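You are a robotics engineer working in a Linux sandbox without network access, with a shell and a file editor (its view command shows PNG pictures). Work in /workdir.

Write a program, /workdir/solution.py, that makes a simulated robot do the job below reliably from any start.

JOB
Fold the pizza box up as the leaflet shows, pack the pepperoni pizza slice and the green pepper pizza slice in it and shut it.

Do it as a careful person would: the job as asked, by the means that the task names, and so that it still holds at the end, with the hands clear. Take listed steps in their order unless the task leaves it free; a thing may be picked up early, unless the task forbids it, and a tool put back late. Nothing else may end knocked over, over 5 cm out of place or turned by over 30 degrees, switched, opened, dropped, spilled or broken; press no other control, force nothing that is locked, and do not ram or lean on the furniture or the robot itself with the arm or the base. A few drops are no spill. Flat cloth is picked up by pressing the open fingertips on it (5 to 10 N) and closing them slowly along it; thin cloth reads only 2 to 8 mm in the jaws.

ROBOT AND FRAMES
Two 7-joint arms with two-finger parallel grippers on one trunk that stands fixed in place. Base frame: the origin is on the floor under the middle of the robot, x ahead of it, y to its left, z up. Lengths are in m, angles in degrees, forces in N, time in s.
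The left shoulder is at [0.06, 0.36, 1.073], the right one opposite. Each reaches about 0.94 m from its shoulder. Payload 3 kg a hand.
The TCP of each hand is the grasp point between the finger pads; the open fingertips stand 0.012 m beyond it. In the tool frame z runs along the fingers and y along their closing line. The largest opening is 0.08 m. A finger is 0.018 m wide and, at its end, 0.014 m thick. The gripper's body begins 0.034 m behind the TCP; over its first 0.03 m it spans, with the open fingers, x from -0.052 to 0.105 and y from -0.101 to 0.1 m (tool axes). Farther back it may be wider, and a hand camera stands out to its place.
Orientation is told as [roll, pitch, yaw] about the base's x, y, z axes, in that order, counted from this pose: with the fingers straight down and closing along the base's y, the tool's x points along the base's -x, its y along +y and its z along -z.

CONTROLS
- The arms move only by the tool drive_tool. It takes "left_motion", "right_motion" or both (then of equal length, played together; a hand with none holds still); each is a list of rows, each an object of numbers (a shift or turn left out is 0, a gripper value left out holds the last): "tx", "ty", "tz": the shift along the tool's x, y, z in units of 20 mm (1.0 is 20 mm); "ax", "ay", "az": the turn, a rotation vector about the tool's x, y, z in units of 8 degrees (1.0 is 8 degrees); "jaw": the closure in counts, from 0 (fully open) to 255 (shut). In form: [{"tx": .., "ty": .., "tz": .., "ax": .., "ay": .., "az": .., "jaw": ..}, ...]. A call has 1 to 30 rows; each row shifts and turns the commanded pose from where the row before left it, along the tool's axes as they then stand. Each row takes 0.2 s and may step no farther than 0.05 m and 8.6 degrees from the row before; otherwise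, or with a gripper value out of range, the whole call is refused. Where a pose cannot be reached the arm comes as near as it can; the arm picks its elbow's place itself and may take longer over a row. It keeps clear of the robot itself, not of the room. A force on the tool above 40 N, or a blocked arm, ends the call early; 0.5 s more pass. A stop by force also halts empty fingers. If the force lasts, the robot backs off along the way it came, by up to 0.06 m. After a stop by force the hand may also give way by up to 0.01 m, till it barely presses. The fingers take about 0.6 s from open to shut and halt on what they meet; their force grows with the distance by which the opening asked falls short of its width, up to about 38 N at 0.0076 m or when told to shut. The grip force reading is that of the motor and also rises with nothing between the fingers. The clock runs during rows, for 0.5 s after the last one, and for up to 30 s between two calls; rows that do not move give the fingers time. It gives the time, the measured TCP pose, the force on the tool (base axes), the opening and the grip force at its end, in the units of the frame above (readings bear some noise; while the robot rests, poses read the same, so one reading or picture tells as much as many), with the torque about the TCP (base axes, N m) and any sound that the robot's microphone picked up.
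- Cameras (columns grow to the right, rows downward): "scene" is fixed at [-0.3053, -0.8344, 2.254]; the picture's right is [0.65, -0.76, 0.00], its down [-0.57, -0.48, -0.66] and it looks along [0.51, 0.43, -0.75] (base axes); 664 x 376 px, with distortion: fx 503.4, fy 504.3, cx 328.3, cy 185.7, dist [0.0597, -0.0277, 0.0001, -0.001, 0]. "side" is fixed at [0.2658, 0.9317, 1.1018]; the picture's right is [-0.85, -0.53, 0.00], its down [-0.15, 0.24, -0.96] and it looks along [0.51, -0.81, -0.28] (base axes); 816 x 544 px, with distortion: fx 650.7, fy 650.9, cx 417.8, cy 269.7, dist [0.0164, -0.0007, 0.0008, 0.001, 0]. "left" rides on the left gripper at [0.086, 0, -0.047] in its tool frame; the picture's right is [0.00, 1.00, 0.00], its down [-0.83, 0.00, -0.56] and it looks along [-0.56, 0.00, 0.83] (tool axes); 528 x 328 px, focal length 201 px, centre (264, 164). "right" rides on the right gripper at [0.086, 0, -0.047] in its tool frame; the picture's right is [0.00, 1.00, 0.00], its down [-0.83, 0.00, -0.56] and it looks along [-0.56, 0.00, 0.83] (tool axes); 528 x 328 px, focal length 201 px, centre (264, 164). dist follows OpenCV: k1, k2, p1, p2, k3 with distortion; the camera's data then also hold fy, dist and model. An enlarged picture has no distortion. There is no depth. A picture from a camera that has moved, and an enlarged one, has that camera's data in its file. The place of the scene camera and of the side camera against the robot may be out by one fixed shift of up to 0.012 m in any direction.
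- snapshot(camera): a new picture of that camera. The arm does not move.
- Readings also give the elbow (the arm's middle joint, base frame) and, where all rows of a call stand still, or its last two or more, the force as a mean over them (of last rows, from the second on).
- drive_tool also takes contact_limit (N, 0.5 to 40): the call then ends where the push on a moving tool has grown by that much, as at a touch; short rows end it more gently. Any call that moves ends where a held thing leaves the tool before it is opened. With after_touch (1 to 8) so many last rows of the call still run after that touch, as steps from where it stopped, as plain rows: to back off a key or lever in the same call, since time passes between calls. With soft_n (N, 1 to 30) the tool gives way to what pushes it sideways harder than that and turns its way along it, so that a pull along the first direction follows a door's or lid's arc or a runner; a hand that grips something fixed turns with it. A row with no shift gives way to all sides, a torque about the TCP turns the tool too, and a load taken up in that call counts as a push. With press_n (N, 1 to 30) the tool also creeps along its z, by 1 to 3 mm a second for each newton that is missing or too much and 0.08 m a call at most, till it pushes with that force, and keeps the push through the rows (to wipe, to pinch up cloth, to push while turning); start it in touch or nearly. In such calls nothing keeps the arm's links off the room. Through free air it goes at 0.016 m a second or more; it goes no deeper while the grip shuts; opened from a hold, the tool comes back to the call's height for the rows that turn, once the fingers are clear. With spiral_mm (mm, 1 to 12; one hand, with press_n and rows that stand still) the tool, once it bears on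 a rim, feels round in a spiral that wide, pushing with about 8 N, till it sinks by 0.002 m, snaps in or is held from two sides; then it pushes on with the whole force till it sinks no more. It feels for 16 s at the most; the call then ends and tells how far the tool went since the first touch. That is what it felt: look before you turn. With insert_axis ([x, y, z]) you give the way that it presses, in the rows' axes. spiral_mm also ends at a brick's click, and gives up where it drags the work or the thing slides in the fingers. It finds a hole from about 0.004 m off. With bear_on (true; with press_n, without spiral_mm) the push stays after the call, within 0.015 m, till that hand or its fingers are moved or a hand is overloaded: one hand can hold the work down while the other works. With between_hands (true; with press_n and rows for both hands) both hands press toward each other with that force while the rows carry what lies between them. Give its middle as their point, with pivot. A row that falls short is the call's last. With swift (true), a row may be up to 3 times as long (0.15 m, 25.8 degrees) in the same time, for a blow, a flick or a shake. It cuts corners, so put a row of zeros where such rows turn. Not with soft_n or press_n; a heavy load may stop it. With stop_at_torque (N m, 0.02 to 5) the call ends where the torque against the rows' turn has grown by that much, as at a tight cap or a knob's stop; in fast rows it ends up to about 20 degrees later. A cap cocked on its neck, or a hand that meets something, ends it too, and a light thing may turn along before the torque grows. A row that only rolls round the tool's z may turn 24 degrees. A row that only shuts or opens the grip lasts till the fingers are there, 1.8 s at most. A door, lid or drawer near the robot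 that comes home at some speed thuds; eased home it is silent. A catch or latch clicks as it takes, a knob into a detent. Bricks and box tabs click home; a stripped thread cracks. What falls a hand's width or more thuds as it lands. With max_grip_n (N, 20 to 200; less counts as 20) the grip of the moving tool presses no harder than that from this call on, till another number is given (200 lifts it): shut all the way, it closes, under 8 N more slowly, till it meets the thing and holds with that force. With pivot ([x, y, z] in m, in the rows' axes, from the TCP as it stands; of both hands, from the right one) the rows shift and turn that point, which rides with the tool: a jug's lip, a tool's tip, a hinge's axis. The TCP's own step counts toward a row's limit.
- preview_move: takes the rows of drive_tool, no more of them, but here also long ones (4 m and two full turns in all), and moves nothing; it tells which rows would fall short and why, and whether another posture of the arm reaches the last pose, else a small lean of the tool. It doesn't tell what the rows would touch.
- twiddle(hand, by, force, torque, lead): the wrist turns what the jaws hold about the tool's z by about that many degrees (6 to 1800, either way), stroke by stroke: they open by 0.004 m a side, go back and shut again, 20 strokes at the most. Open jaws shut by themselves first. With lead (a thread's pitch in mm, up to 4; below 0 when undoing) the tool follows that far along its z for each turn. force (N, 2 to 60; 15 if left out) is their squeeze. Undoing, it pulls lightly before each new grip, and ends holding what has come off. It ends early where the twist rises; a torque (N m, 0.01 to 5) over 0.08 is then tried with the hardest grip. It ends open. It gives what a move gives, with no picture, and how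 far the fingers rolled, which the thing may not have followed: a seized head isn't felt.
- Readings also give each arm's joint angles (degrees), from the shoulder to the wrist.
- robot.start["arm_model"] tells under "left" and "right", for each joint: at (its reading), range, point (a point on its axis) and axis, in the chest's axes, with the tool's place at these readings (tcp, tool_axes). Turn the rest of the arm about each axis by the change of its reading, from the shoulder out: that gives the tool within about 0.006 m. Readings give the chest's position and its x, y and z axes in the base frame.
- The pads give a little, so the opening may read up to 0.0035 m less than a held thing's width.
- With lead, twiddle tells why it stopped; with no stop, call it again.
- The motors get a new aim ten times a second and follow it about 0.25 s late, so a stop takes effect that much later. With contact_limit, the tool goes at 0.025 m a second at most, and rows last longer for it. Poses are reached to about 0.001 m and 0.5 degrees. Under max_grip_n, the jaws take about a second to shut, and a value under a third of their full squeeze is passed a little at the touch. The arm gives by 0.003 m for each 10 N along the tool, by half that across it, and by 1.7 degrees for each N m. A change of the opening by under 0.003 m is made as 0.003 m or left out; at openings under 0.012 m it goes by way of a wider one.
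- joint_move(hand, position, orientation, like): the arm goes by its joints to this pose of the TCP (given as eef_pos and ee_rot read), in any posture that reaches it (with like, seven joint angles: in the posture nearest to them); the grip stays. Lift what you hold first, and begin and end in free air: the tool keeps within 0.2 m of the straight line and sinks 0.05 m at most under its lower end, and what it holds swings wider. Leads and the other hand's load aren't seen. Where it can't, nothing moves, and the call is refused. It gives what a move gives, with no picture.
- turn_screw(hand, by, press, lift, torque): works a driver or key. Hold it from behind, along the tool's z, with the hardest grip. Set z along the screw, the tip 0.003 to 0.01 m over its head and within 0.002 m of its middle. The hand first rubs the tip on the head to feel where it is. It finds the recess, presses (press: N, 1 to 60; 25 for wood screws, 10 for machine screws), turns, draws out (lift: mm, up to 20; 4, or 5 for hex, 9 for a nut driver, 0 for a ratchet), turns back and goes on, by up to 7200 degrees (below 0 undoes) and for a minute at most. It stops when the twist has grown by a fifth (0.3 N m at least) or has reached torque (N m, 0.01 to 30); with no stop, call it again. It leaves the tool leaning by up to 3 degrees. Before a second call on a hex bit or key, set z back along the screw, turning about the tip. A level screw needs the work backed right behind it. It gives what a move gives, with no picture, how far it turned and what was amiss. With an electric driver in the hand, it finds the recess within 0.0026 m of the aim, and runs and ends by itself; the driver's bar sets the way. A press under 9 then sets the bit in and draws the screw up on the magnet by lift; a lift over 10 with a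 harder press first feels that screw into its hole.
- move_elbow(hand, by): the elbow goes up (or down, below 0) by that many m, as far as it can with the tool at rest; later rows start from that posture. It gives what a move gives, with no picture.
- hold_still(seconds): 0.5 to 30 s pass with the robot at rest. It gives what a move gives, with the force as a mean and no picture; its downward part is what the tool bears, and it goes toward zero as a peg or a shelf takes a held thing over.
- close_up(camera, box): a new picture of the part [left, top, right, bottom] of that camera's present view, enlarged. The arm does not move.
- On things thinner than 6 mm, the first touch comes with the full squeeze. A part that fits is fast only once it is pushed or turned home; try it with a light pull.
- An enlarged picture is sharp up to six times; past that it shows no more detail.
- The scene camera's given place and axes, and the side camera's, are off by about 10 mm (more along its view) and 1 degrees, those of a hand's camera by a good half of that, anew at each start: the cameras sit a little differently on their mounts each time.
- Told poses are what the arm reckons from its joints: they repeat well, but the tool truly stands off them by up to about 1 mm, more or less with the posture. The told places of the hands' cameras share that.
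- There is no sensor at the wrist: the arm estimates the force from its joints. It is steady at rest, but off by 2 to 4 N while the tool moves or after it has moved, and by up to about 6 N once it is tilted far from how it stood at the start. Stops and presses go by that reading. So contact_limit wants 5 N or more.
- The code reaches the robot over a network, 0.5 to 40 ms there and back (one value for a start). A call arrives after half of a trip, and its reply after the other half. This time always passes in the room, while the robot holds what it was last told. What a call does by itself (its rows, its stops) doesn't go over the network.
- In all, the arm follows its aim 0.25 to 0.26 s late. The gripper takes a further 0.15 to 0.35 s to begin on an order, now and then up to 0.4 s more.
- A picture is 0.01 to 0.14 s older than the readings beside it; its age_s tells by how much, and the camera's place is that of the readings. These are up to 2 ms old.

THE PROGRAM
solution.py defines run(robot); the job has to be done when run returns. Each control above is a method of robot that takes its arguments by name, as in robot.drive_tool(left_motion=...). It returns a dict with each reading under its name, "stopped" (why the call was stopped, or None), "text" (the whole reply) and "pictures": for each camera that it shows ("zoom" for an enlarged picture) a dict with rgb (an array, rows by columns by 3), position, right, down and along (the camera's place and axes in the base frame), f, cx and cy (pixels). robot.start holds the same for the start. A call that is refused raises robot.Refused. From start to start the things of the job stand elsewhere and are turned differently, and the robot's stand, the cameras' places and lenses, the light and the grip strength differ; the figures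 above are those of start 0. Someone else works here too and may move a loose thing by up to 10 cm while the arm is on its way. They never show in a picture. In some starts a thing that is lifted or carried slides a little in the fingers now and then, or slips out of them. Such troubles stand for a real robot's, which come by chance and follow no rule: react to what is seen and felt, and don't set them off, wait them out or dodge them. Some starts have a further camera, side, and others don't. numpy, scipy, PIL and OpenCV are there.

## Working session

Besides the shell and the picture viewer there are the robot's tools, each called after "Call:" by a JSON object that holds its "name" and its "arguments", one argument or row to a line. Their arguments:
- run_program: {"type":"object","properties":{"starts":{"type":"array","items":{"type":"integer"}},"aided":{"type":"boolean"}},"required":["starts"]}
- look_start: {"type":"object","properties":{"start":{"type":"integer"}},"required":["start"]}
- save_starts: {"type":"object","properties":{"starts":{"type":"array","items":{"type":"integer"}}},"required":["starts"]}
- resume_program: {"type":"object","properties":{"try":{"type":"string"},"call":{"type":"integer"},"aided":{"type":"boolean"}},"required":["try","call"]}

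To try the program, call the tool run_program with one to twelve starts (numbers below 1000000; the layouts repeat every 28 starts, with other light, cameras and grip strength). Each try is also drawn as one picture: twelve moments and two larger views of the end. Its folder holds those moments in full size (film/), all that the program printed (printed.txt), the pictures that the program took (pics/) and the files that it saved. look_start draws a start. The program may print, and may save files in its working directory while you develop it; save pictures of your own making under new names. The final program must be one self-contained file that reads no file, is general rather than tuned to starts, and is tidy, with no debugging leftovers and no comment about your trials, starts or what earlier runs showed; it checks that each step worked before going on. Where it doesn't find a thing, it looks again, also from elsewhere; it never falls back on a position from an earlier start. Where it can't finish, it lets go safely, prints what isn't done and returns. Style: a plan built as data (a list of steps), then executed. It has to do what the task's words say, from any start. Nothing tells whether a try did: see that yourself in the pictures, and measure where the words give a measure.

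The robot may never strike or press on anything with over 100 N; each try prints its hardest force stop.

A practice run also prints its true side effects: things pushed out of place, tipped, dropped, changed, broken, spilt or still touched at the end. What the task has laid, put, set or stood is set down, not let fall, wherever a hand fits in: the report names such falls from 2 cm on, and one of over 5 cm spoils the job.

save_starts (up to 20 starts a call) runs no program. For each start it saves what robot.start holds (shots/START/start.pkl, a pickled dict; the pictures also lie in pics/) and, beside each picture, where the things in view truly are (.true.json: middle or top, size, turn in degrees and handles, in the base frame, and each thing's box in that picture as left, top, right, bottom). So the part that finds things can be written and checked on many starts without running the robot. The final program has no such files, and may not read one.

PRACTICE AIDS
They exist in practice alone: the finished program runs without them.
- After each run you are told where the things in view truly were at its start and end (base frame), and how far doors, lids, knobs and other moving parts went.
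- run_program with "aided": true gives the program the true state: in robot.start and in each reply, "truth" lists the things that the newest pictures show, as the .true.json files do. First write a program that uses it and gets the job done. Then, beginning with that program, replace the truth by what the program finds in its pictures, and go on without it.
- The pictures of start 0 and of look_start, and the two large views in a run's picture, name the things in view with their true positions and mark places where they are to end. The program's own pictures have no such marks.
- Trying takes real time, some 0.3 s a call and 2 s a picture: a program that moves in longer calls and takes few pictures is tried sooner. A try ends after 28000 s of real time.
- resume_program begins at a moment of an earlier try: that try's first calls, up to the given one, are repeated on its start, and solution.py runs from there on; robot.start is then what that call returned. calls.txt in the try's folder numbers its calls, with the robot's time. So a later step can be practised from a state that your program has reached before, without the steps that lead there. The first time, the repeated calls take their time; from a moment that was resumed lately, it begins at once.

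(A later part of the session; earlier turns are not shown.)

```bash
cd /workdir && ls && wc -l src/*.py && cat dev/mk.sh dev/sum.sh && cat dev/hooks.py
```

```text
__pycache__
dev
pics
runs
shots
solution.py
src
start0
  324 src/a_base.py
   42 src/b_box.py
  242 src/c_see.py
  224 src/d_cell.py
  153 src/e_place.py
  144 src/e_side.py
  178 src/f_tray.py
  184 src/g_lid.py
  160 src/h_pack.py
  103 src/i_plan.py
 1754 total
#!/bin/bash
# mk.sh driver.py [statefile]
cd /workdir; { cat src/[a-y]_*.py dev/armmodel.txt
if [ -n "$2" ]; then echo "STATE='$(cat $2)'; N0=$((10#$(basename $2 .b64 | tr -d a-z))); AIDED=True"; else echo "STATE=None; N0=0; AIDED=False"; fi
cat dev/hooks.py $1; } > solution.py; python3 -m py_compile solution.py
#!/bin/bash
# sum.sh N : brief log of the last N runs
cd /workdir; for d in $(ls -d runs/* | tail -$1); do echo "== $d"; python3 - $d <<'P'
import sys,re
worst=0;st=''
for l in open(sys.argv[1]+'/log.txt'):
    l=l.rstrip()
    if l.startswith('STATE'): st=l; continue
    if l.startswith('MERIT'):
        m=[int(x) for x in re.findall(r'-?\d+',l)]
        if max(m[1:])<=m[0]: continue
    if l.startswith('LOOK'):
        e=re.search(r'err \[(.*?)\]',l); mv=float(re.search(r'moved ([\d.]+)',l).group(1)); g,w=map(int,re.search(r'\[ *(\d+) +(\d+)\] ',l[l.index('moved'):]).groups())
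        e=[abs(float(x)) for x in e.group(1).split()] if e else [0,0,0]
        if max(e[:2])<3.5 and e[2]<1 and mv<10 and w<0.1*g: continue
    if l.startswith('SLICE'):
        continue
    if l.startswith('SOUND') and 'click' in l: continue
    if st: print(st[6:]); st=''
    print('   ',l[:170])
P
done

# ---------------- dev only ----------------
import pickle, sys, time
from PIL import Image
_log=open('log.txt','w'); _print=print
def print(*a,**k):
    _print(*a,**k,file=_log); _log.flush()
np.set_printoptions(suppress=True,linewidth=220,precision=1)
def _seg(a,b,n=8): return a+(b-a)*np.linspace(0,1,n)[:,None]
HB=[((-9,9),(-54,54),(-5,12)),((-24,24),(-101,101),(-60,-34)),((-31,31),(-103,103),(-108,-60)),((-53,-28),(-18,18),(-80,-43)),((75,108),(-17,17),(-81,-48))]
def _boxpts(bx,d=12):
    g=[np.linspace(a,b,max(2,int((b-a)/d)+1)) for a,b in bx]
    return np.stack(np.meshgrid(*g),-1).reshape(-1,3)
HP=np.vstack([_boxpts(b) for b in HB[1:]])
def spheres(arm,q):
    P,A,p,R=arm.forward(np.array(q,float)); z=R[:,2]
    S=[np.c_[_seg(P[0],P[2]),[65]*8],np.c_[_seg(P[2],P[3],3),[68]*3],np.c_[_seg(P[3],P[4],10),[58]*10],np.c_[_seg(P[4],p-210*z,3),[55]*3],np.c_[_seg(p-250*z,p-150*z,4),[52,52,48,44]]]
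    b=-arm.outward*A[5]; f=(P[3]-P[4])/np.linalg.norm(P[3]-P[4])
    S.append(np.array([[*(P[4]+75*b),55],[*(P[4]+85*b+50*f),40],[*(P[4]+80*b+100*f),35],[*(P[4]+55*b+160*f),40]]))
    return np.vstack(S),p,R
def boxdist(pts,p,R,gap):
    L=(pts-p)@R; out=[]
    for i,b in enumerate(HB):
        b=np.array(b,float)
        if i==0: b[1]=(-gap/2-24,gap/2+24); b[2]=(-34,12)
        d=np.maximum(b[:,0]-L,L-b[:,1]); out.append(np.linalg.norm(np.maximum(d,0),axis=1)+np.minimum(d.max(1),0))
    return np.min(out,0)
def clearance(rig):
    S={h:spheres(rig.arms[h],rig.read[h+'_joint angles']) for h in HANDS}
    a,b=S['left'][0],S['right'][0]
    arm=(np.linalg.norm(a[:,None,:3]-b[None,:,:3],axis=2)-a[:,3:]-b[:,3]).min()
    hand=1e9
    for h,o in(('left','right'),('right','left')):
        s,p,R=S[h]; s2,p2,R2=S[o]
        hand=min(hand,(boxdist(s2[:,:3],p,R,rig.gap(h))-s2[:,3]).min(),boxdist(HP@R2.T+p2,p,R,rig.gap(h)).min())
    return round(arm),round(hand)
def tableclear(arm,q,edge=430):
    S=spheres(arm,q)[0]; return round(float((np.hypot(np.maximum(S[:,2]-740,0),np.maximum(edge-S[:,0],0))-S[:,3]).min()))
def handclear(P,g):
    out=1e9
    for h,o in(('left','right'),('right','left')):
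        z=P[o].R[:,2]; p=P[o].p
        out=min(out,boxdist(HP@P[o].R.T+p,P[h].p,P[h].R,g[h]).min(),(boxdist(_seg(p-250*z,p-150*z,4),P[h].p,P[h].R,g[h])-[52,52,48,44]).min())
    return out
HIDE=[]; TIMES=Counter()
import base64,zlib,os
_Rig=Rig
SHORT=lambda k:k.replace('left ','L').replace('right ','R').replace('front ','f').replace('back ','b').replace('lid w','w').replace('lid f','f').replace(' ','')
class Rig(_Rig):
    def __init__(s,robot):
        s.T={}; s.k=0; s.cams={}; s.n=N0; s.robot=robot; s.aided='truth' in robot.start or AIDED
        st=dict(robot.start)
        s.eat(st)
        if 'left_eef_pos' not in st or 'chest position' not in st: st.update(robot.hold_still(seconds=0.5)); s.n+=1
        st.setdefault('arm_model',ARM_MODEL)
        class P: pass
        p=P(); p.start=st
        _Rig.__init__(s,p); s.robot=robot
    def eat(s,r):
        for t in r.get('truth',[]) or []: s.T[t['name'].replace('pizza box ','')]=t; t['n']=s.n
    def call(s,name,**a):
        t=time.time()
        try: r=_Rig.call(s,name,**a); TIMES[name]+=time.time()-t; TIMES['n'+name]+=1
        except s.robot.Refused as e:
            s.n+=1; print('REFUSED',s.n,name,str(e)[:200]); raise
        s.n+=1; s.eat(r)
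        if r.get('stopped'): print('STOP',s.n,name,r['stopped'][:60],[(s.force(h).round(),round(s.gap(h),1)) for h in HANDS if h+' hand' in r['stopped']])
        for l in r['text'].split('\n'):
            if 'out of reach' in l: print('SHORT',s.n,l[:160])
            if 'sound' in l or 'heard' in l: print('SOUND',s.n,l[:100])
        if name in('drive_tool','joint_move'):
            c=clearance(s)
            c=(*c,*[tableclear(s.arms[h],s.read[h+'_joint angles']) for h in HANDS])
            if min(c)<6: print('CLEAR',s.n,c)
        return r
    def play(s,paths,**o):
        n=max(map(len,paths.values())); g={h:s.gap(h) for h in HANDS}; worst=1e9
        for i in range(n):
            P={h:(paths[h][min(i,len(paths[h])-1)] if h in paths else s.aim[h]) for h in HANDS}
            for h in HANDS: g[h]=g[h] if P[h].gap is None else P[h].gap
            if np.linalg.norm(P['left'].p-P['right'].p)<330: worst=min(worst,handclear(P,g))
        if worst<6: print('HANDS near',s.n,round(worst))
        return _Rig.play(s,paths,**o)
    def zoom(s,cam,P,rad):
        if cam not in s.cams: s.cams[cam]=s.call('snapshot',camera=cam)['pictures'][cam]
        pic=s.cams[cam]
        d=P/1000-pic['position']; z=d@pic['along']
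        u=pic['cx']+pic['f']*(d@pic['right'])/z; v=pic['cy']+pic['f']*(d@pic['down'])/z; r=pic['f']*rad/1000/z
        H,W=pic['rgb'].shape[:2]; ru=r*W/H
        return s.call('close_up',camera=cam,box=[int(max(0,u-ru)),int(max(0,v-r)),int(min(W,u+ru)),int(min(H,v+r))])['pictures']['zoom']
    def save(s,img,tag):
        Image.fromarray(img).save('v%03d_%s.png'%(s.n,str(tag).replace(' ','')))
    def true(s):
        M={'pizza box':(0,0),'right side':(91.5,0),'left side':(-91.5,0),'front wall':(0,-96.5),'back wall':(0,96.5)}
        ks=[k for k in M if k in s.T and s.T[k]['n']==s.n]
        if len(ks)<2: return None
        A=np.array([M[k] for k in ks]);Q=1000*np.array([s.T[k].get('pivot',s.T[k]['centre'])[:2] for k in ks]);a=A-A.mean(0);q=Q-Q.mean(0)
        th=np.degrees(np.arctan2((a[:,0]*q[:,1]-a[:,1]*q[:,0]).sum(),(a*q).sum()))
        return Frame((*(Q.mean(0)-turn(Z,th)[:2,:2]@A.mean(0)),740),th)
    def angles(s):
        return ' '.join('%s=%d'%(SHORT(k),round(t['now'])) for k,t in sorted(s.T.items()) if "now" in t and t['n']==s.n and abs(t["now"])>1.5 and not any(x in k for x in HIDE))
def boxerr(cell):
    T=cell.rig.true()
    return '' if T is None else 'err %s'%np.r_[T.local(cell.box.origin)[:2],wrap(cell.box.yaw-T.yaw)]
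def slicerr(cell,name,f):
    t=cell.rig.T.get(name+' pizza slice')
    if not t or t['n']!=cell.rig.n: return ''
    T=Frame(1000*np.array(t['centre']),t['yaw']); return 'err %s'%np.r_[T.local(f.origin),wrap(f.yaw-T.yaw)]
VERBOSE=0; PEEK=None
def note(cell,h,tag,extra=''):
    r=cell.rig; B=cell.box; p=r.pose(h); t=''
    if not VERBOSE: return
    if PEEK and r.aided:
        r.save(r.zoom(PEEK[0],B.point(*PEEK[1]),PEEK[2])['rgb'],tag); t=boxerr(cell)+' '+r.angles()
    print(' ',r.n,tag,h[0],np.ravel(extra) if len(extra) else B.local(p.p+12*p.R[:,2]),'e',(p.p-r.aim[h].p)@B.axes,'F',(r.force(h)@B.axes).round(),'w %.1f %.0f'%(r.gap(h),r.read[h+'_grip_force']),t)
_Cell=Cell
class Cell(_Cell):
    def __init__(s,robot):
        _Cell.__init__(s,robot)
        if STATE:
            d=pickle.loads(zlib.decompress(base64.b64decode(STATE)))
            F=lambda x: Frame(*x)
            s.mounts,s.calibrated,s.folds=d['mounts'],d['calibrated'],d['folds']; s.box=F(d['box']); s.slices={k:F(v) for k,v in d['slices'].items()}
            s.room=Room.__new__(Room); s.room.edge=d['edge']; s.room.maps=[m.astype(np.float32) for m in d['maps']]
            s.rig.aim={h:Pose(*d['aim'][h]) for h in HANDS}; s.__dict__.update(d['more']); s.packed={k:F(v) for k,v in d.get('packed',{}).items()}
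            if len(s.packed)==2: s.room.low=BOARD
    def dump(s,tag=''):
        F=lambda f:(f.origin,f.axes)
        if s.room is None: return
        d=dict(mounts=s.mounts,calibrated=s.calibrated,folds=s.folds,box=F(s.box),slices={k:F(v) for k,v in s.slices.items()},edge=s.room.edge,maps=[np.clip(m,-300,300).astype(np.int16) for m in s.room.maps],aim={h:(a.p,a.R,a.gap) for h,a in s.rig.aim.items()},more={k:v for k,v in s.__dict__.items() if k in('done',)},packed={k:F(v) for k,v in s.packed.items()})
        open('state%03d.b64'%s.rig.n,'wb').write(base64.b64encode(zlib.compress(pickle.dumps(d))))
        print('STATE',s.rig.n,tag)
    def shoot(s,hand):
        shot=_Cell.shoot(s,hand)
        if s.box is not None:
            T=s.rig.true()
            pickle.dump(dict(hand=hand,pic=dict(rgb=shot.rgb.astype(np.uint8),f=shot.f,cx=shot.centre[0]+.5,cy=shot.centre[1]+.5,position=shot.origin/1000,right=shot.axes[:,0],down=shot.axes[:,1],along=shot.axes[:,2]),tcp=shot.tcp,mount=s.mounts[hand],box=(s.box.origin,s.box.axes),folds=dict(s.folds),true=T and (T.origin,T.axes),T=dict(s.rig.T),n=s.rig.n),open('shot%03d.pkl'%s.rig.n,'wb'))
        return shot
    def calibrate(s,hand):
        _Cell.calibrate(s,hand); print('CAL',s.rig.n,hand,s.mounts[hand],boxerr(s))
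    def look(s,hand,*a,**k):
        B=s.box
        try: _Cell.look(s,hand,*a,**k)
        except Trouble:
            print('LOST',s.rig.n,hand,sum(s.fits.values()),s.rig.angles()); raise
        d=np.linalg.norm(s.box.origin-B.origin)+2*abs(wrap(s.box.yaw-B.yaw))
        print('LOOK',s.rig.n,hand[0],np.r_[s.box.origin[:2],s.box.yaw].round(),'moved %.1f'%d,boxerr(s),sum(s.fits.values()),' '.join('%s=%d'%(SHORT(k),round(v)) for k,v in sorted(s.folds.items()) if abs(v)>1.5 and not any(x in k for x in HIDE)),'|',s.rig.angles())
STOP_AT=None
class Enough(Exception): pass
def begin(cell,step):
    cell.dump(step.words)
    if STOP_AT and STOP_AT in step.words: raise Enough()
    if cell.angle('front wall')>78: HIDE[:]=['ear','front wall','inner','top','side']
_run=run
def run(robot):
    t=time.time()
    try: _run(robot); print('TIMES',round(time.time()-t),round(time.process_time()),{k:round(v) for k,v in TIMES.items()})
    except Enough: print('ENOUGH')
    except Exception:
        import traceback; print('CRASH',traceback.format_exc())
```

```bash
cd /workdir && cat src/a_base.py src/b_box.py
```

```text
import copy
import re
from collections import Counter, namedtuple
from functools import partial

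import cv2
import numpy as np
from scipy.optimize import least_squares
from scipy.spatial.transform import Rotation

# Lengths are in millimetres and angles in degrees, except in calls to the robot.
HANDS = ("left", "right")
U, V, Z = np.eye(3)
DOWN = np.diag([-1.0, 1.0, -1.0])
CRAMPED, STRETCHED = 240.0, 719.0
PATIENCE = 10


class Trouble(Exception):
    """A step could not be done."""


class Stopped(Trouble):
    """The robot ended a move early."""


def vec(*xyz):
    return np.array(xyz, float)


def turn(axis, angle):
    return cv2.Rodrigues(np.asarray(axis, float) * np.radians(angle))[0]


def cos(angle):
    return np.cos(np.radians(angle))


def sin(angle):
    return np.sin(np.radians(angle))


def wrap(angle):
    return (angle + 180.0) % 360.0 - 180.0


class Pose:
    """A place and orientation of the TCP, and the opening of the jaws (None keeps it)."""

    def __init__(self, p, R, gap=None):
        self.p, self.R, self.gap = np.array(p, float), R, gap

    def shifted(self, by, gap=None):
        return Pose(self.p + by, self.R, self.gap if gap is None else gap)

    def back(self, by, gap=None):
        return self.shifted(-by * self.R[:, 2], gap)

    def towards(self, other, step, angle):
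        """Poses in even steps along the straight way to another pose."""
        rv = Rotation.from_matrix(self.R.T @ other.R).as_rotvec()
        n = int(np.ceil(max(np.linalg.norm(other.p - self.p) / step, np.degrees(np.linalg.norm(rv)) / angle, 1)))
        return [Pose(self.p + (other.p - self.p) * k / n, self.R @ Rotation.from_rotvec(rv * k / n).as_matrix(), other.gap)
                for k in range(1, n + 1)]


class Arm:
    """Kinematics of one arm, used to choose postures with the elbow up and out."""

    def __init__(self, model, chest, chest_axes, outward):
        A = np.array(chest_axes, float).T
        self.at = np.array(model["at"], float)
        self.range = np.array(model["range"], float)
        self.points = 1000 * (np.array(model["point"]) @ A.T + chest)
        self.axes = np.array(model["axis"]) @ A.T
        self.axes /= np.linalg.norm(self.axes, axis=1)[:, None]
        self.tcp = 1000 * (A @ model["tcp"] + chest)
        self.tool = Rotation.from_matrix(A @ np.array(model["tool_axes"]).T).as_matrix()
        self.outward = outward

    def forward(self, q):
        """The joints' points and axes, and the tool's place and orientation."""
        turns = Rotation.from_rotvec(self.axes * np.radians(q - self.at)[:, None]).as_matrix()
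        R, t, points, axes = np.eye(3), np.zeros(3), [], []
        for step, point, axis in zip(turns, self.points, self.axes):
            points.append(R @ point + t)
            axes.append(R @ axis)
            R, t = R @ step, t + R @ (point - step @ point)
        return np.array(points), np.array(axes), R @ self.tcp + t, R @ self.tool

    def compliance(self, q):
        """How far the tool gives, in millimetres for each newton."""
        points, axes, p, R = self.forward(np.array(q, float))
        J = np.cross(axes, (p - points) / 1000).T
        return J @ np.diag([0.45, 0.45, 0.58, 0.58, 1.0, 1.0, 1.0]) @ J.T + 0.2 * np.eye(3) + 0.12 * np.outer(R[:, 2], R[:, 2])

    def span(self, p, along):
        """How far the wrist is from the shoulder with the TCP at these places and the fingers in this direction."""
        wrist = p - 207 * along - self.points[1]
        lengthwise = (wrist * along).sum(axis=-1)
        return np.hypot(np.linalg.norm(wrist - lengthwise[..., None] * along, axis=-1) - 88, lengthwise)

    def spare(self, p, along):
        """How much farther the arm could stretch."""
        return STRETCHED - self.span(p, along)

    def posture(self, pose, swivel=15.0, near=None, margin=4.0):
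        """Joint angles for a pose (next to given ones, if any), and by how much they miss it."""
        def misfit(q):
            points, _, p, R = self.forward(q)
            reach, upper = points[4] - points[0], points[3] - points[0]
            side = np.cross(Z, reach) * self.outward
            side /= np.linalg.norm(side)
            up = np.cross(reach, side) * self.outward / np.linalg.norm(reach)
            swing = np.degrees(np.arctan2(upper @ side, upper @ up))
            twist = np.degrees(Rotation.from_matrix(R @ pose.R.T).as_rotvec())
            return np.r_[p - pose.p, 2 * twist, 0.02 * (swing - swivel), 0.002 * q[[0, 2, 4]]]

        low, high = self.range[:, 0] + margin, self.range[:, 1] - margin
        best = None
        for guess in [vec(0, 15, 0, 110, 0, 55, roll) for roll in (-45, -150, 60)] if near is None else [near]:
            fit = least_squares(misfit, np.clip(guess, low + 0.1, high - 0.1), bounds=(low, high), x_scale=30.0, max_nfev=60)
            if best is None or fit.cost < best.cost:
                best = fit
            if best.cost < 0.1:
                break
        return best.x, np.linalg.norm(best.fun[:6])


class Rig:
    """The two arms: keeps what they were told and what they last read."""

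    def __init__(self, robot):
        self.robot = robot
        self.read = robot.start
        chest, axes = np.array(self.read["chest position"]), self.read["chest axes"]
        self.arms = {h: Arm(self.read["arm_model"][h], chest, axes, 1 if h == "left" else -1) for h in HANDS}
        self.aim = {h: self.pose(h) for h in HANDS}
        self.clicks, self.patience = 0, PATIENCE

    def call(self, name, **args):
        reply = getattr(self.robot, name)(**args)
        self.clicks += sum(line.count("click") for line in reply["text"].splitlines() if "heard" in line)
        if "left_eef_pos" in reply:
            self.read = reply
        return reply

    def pose(self, hand):
        R = Rotation.from_euler("xyz", self.read[hand + "_ee_rot"], degrees=True).as_matrix() @ DOWN
        return Pose(1000 * np.array(self.read[hand + "_eef_pos"]), R)

    def force(self, hand):
        return np.array(self.read[hand + "_wrist_force"], float)

    def squeeze(self, hand):
        return self.read[hand + "_grip_force"]

    def gap(self, hand):
        return 1000 * self.read[hand + "_grip_width"]

    def give(self, hand, push):
        """How far beyond a thing the aim has to lie for the tool to push it with this force."""
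        return self.arms[hand].compliance(self.read[hand + "_joint angles"]) @ push

    def rows(self, hand, poses):
        last, rows = self.aim[hand], []
        for pose in poses:
            shift = last.R.T @ (pose.p - last.p) / 20
            twist = np.degrees(Rotation.from_matrix(last.R.T @ pose.R).as_rotvec()) / 8
            row = {k: round(float(x), 5) for k, x in zip(("tx", "ty", "tz", "ax", "ay", "az"), (*shift, *twist))}
            if pose.gap is not None:
                row["jaw"] = float(np.clip(255 * (1 - pose.gap / 80), 0, 255))
            rows.append(row)
            last = pose
        return rows

    def line(self, hand, poses, step=40.0, angle=8.0):
        """The rows' poses from the hand's present aim through the given poses."""
        out = [self.aim[hand]]
        for pose in poses:
            out += out[-1].towards(pose, step, angle)
        return out[1:]

    def play(self, paths, **options):
        """Plays one path of poses for each given hand. Card that springs out of the jaws does not end it."""
        n = max(map(len, paths.values()))
        paths = {h: path + [path[-1]] * (n - len(path)) for h, path in paths.items()}
        parts = {h: path[:30] for h, path in paths.items()}
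        reply = self.call("drive_tool", **{h + "_motion": self.rows(h, part) for h, part in parts.items()}, **options)
        self.aim.update({h: part[-1] for h, part in parts.items()})
        if "held thing" in (reply["stopped"] or "") and self.patience > 0:
            row = min(int(re.search(r"row (\d+)", reply["stopped"]).group(1)), n - 1)
            rest = {h: paths[h][row:] if h in paths else [self.aim[h].shifted(0)] for h in HANDS}
            self.aim, self.patience = {h: self.pose(h) for h in HANDS}, self.patience - 1
            self.play({h: self.line(h, path[:1], 10, 4) for h, path in rest.items()}, **options)
            return self.play({h: rest[h] for h in paths}, **options)
        self.confirm(reply, paths)
        if n > 30:
            self.play({h: path[30:] for h, path in paths.items()}, **options)

    def confirm(self, reply, hands):
        if reply["stopped"]:
            self.aim = {h: self.pose(h) for h in HANDS}
            raise Stopped(reply["stopped"])
        if "out of reach" in reply["text"]:
            self.aim.update({h: self.pose(h) for h in hands})
            raise Trouble("a pose was out of reach")

    def move(self, hand, *poses, step=40.0, angle=8.0, **options):
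        self.play({hand: self.line(hand, poses, step, angle)}, **options)

    def shift(self, hand, by, gap=None, step=40.0, **options):
        self.move(hand, self.aim[hand].shifted(by, gap), step=step, **options)

    def jaws(self, hand, gap, rows=3):
        self.play({hand: [self.aim[hand].shifted(0, gap)] * rows})

    def wait(self, seconds):
        self.call("hold_still", seconds=seconds)

    def postures(self, hand, poses, swivel=15.0, margin=4.0):
        """Joint angles for poses that follow each other, with the elbow up and out, and the worst miss."""
        best = ([], np.inf)
        for order in (-1, 1):
            angles, misses = [None], []
            for pose in poses[::order]:
                q, miss = self.arms[hand].posture(pose, swivel, angles[-1], margin)
                angles.append(q)
                misses.append(miss)
            best = min(best, (angles[1:][::order], max(misses)), key=lambda each: each[1])
            if best[1] < 1:
                break
        return best

    def swing(self, hand, pose, q):
        """Goes by the joints to a pose in a given posture."""
        angles = Rotation.from_matrix(pose.R @ DOWN).as_euler("xyz", degrees=True)
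        reply = self.call("joint_move", hand=hand, position=(pose.p / 1000).tolist(), orientation=angles.tolist(), like=q.tolist())
        self.aim[hand] = Pose(pose.p, pose.R)
        self.confirm(reply, [hand])

    def settle(self, hand, pose):
        """Moves the aim so that the hand's reading comes to a pose. Gives the pose's correction as a function."""
        now, aim = self.pose(hand), self.aim[hand]
        offset, twist = aim.p - now.p, aim.R @ now.R.T

        def corrected(other):
            return Pose(other.p + offset, twist @ other.R, other.gap)

        self.move(hand, corrected(pose), step=3.0)
        return corrected

    def touch(self, hand, pose):
        """Lowers the hand onto what it should meet at a pose. Gives how much higher it met it."""
        self.move(hand, pose.shifted(10 * Z), step=20)
        self.play({hand: self.line(hand, [pose.shifted(2 * Z)], 4) + pose.shifted(2 * Z).towards(pose.shifted(self.give(hand, -6 * Z) - Z), 1.2, 8)})
        return self.pose(hand).p[2] - pose.p[2]


class Frame:
    """A set of axes u, v, z. On the box, u runs across it, v toward its lid and z up from the table."""

    def __init__(self, origin, axes):
        self.origin = np.array(origin, float)
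        self.axes = axes if np.ndim(axes) else turn(Z, axes)
        self.yaw = np.degrees(np.arctan2(self.axes[1, 0], self.axes[0, 0]))

    def point(self, *at):
        return self.origin + self.axes @ vec(*at)

    def way(self, *along):
        return self.axes @ vec(*along)

    def local(self, p):
        return (np.asarray(p) - self.origin) @ self.axes

    def turned(self, about, axis, angle):
        """These axes, turned about a line through one of their points."""
        R = turn(axis, angle)
        return Frame(self.point(*(about - R @ about)), self.axes @ R)

    def pose(self, at, R, spot=(0, 0, 12), gap=None):
        """The pose that brings a spot of the tool to a point, with the orientation R in these axes."""
        return Pose(self.point(*(vec(*at) - R @ vec(*spot))), self.axes @ R, gap)


def tool(along, camera):
    """The orientation with the fingers along one direction and the camera toward another."""
    z = vec(*along) / np.linalg.norm(along)
    y = np.cross(z, camera)
    y /= np.linalg.norm(y)
    return np.c_[np.cross(y, z), y, z]


def grip(yaw, *leans):
    """Fingers down, turned about z and then leant about further axes. At yaw 0 the jaws close along v."""
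    R = turn(Z, yaw) @ DOWN
    for axis, angle in leans:
        R = turn(axis, angle) @ R
    return R


def lowest(R, gap):
    """The middle of the fingertips' lowest corner, edge or face, in tool axes."""
    corners = np.array([(x, y, 12) for x in (-9, 9) for y in (-gap / 2 - 14, gap / 2 + 14)], float)
    height = corners @ R[2]
    return corners[height < height.min() + 0.05].mean(axis=0)


def between(keys, step):
    """Rows of numbers from key to key, changing by no more than a step."""
    keys = np.array(keys, float)
    return [a + (b - a) * k for a, b in zip(keys, keys[1:]) for k in np.linspace(0, 1, int(np.max(np.abs(b - a) / step)) + 2)[1:]]


def stepped(make, keys):
    """A path through keys along which the opening changes in steps that the jaws can follow."""
    path = []
    for a, b in zip(np.array(keys, float), np.array(keys[1:], float)):
        first, last = make(*a), make(*b)
        n = max(1, round(abs(first.gap - last.gap) / 4), int(np.linalg.norm(first.p - last.p) / 12))
        for k in range(1, n + 1):
            path += [make(*(a + (b - a) * (k - lag) / n)).shifted(0, make(*(a + (b - a) * k / n)).gap) for lag in (0.7, 0.3, 0)]
    return path


TABLE, CARD, BOARD, SLICE = 740.0, 3.0, 12.0, 14.0

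# The flat blank in the box's axes. Each panel: its parent, a point on its crease, the way it extends, its outline.
def mirrored(half):
    return half + [(-u, v) for u, v in reversed(half)]


PANELS = {
    "base": (None, (0, 0), None, mirrored([(91.5, -96.5), (91.5, 96.5)])),
    "front wall": ("base", (0, -96.5), -V, mirrored([(93, -96.5), (93, -144.5)])),
    "wall top": ("front wall", (0, -144.5), -V, mirrored([(89, -144.5), (89, -151.3)])),
    "inner wall": ("wall top", (0, -151.3), -V,
                   mirrored([(89, -151.3), (86, -198), (66, -198), (64, -200.8), (32, -200.8), (30, -198)])),
    "back wall": ("base", (0, 96.5), V, mirrored([(93, 96.5), (93, 144.7)])),
    "lid": ("back wall", (0, 144.7), V, mirrored([(87, 144.7), (87, 327.7)])),
    "flap": ("lid", (0, 327.7), V, mirrored([(82, 327.7), (70.3, 366.8)])),
}
for SIGN, NAME in ((-1, "left"), (1, "right")):
    for PART, PARENT, CREASE, WAY, OUTLINE in (
            ("side", "base", (91.5, 0), SIGN * U, [(91.5, -93.2), (139.5, -93.2), (139.5, 93.2), (91.5, 93.2)]),
            ("front ear", NAME + " side", (115, -93.2), -V, [(95, -93.2), (137.5, -93.2), (137.5, -133.5), (127.8, -153.5), (95, -153.5)]),
            ("back ear", NAME + " side", (115, 93.2), V, [(95, 93.2), (137.5, 93.2), (137.5, 128.2), (127.6, 148.2), (95, 148.2)]),
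            ("wing", "lid", (87, 240), SIGN * U, [(87, 148), (97, 153), (106, 160), (114, 170), (121, 182), (126.7, 195), (126.7, 304.7), (87, 320)])):
        PANELS[NAME + " " + PART] = (PARENT, (SIGN * CREASE[0], CREASE[1]), WAY, [(SIGN * u, v) for u, v in OUTLINE])


def panel(box, name, folds):
    """The axes that carry the flat blank's coordinates of a panel to where it stands with these folds."""
    parent, crease, way, _ = PANELS[name]
    if parent is None:
        return box
    return panel(box, parent, folds).turned(vec(*crease, 1.5), np.cross(way, Z), folds.get(name, 0.0))


def panels(box, folds):
    frames = {None: box}
    for name, (parent, crease, way, _) in PANELS.items():
        frames[name] = frames[parent].turned(vec(*crease, 1.5), vec(way[1], -way[0], 0), folds[name]) if folds.get(name) else frames[parent]
    del frames[None]
    return frames
```

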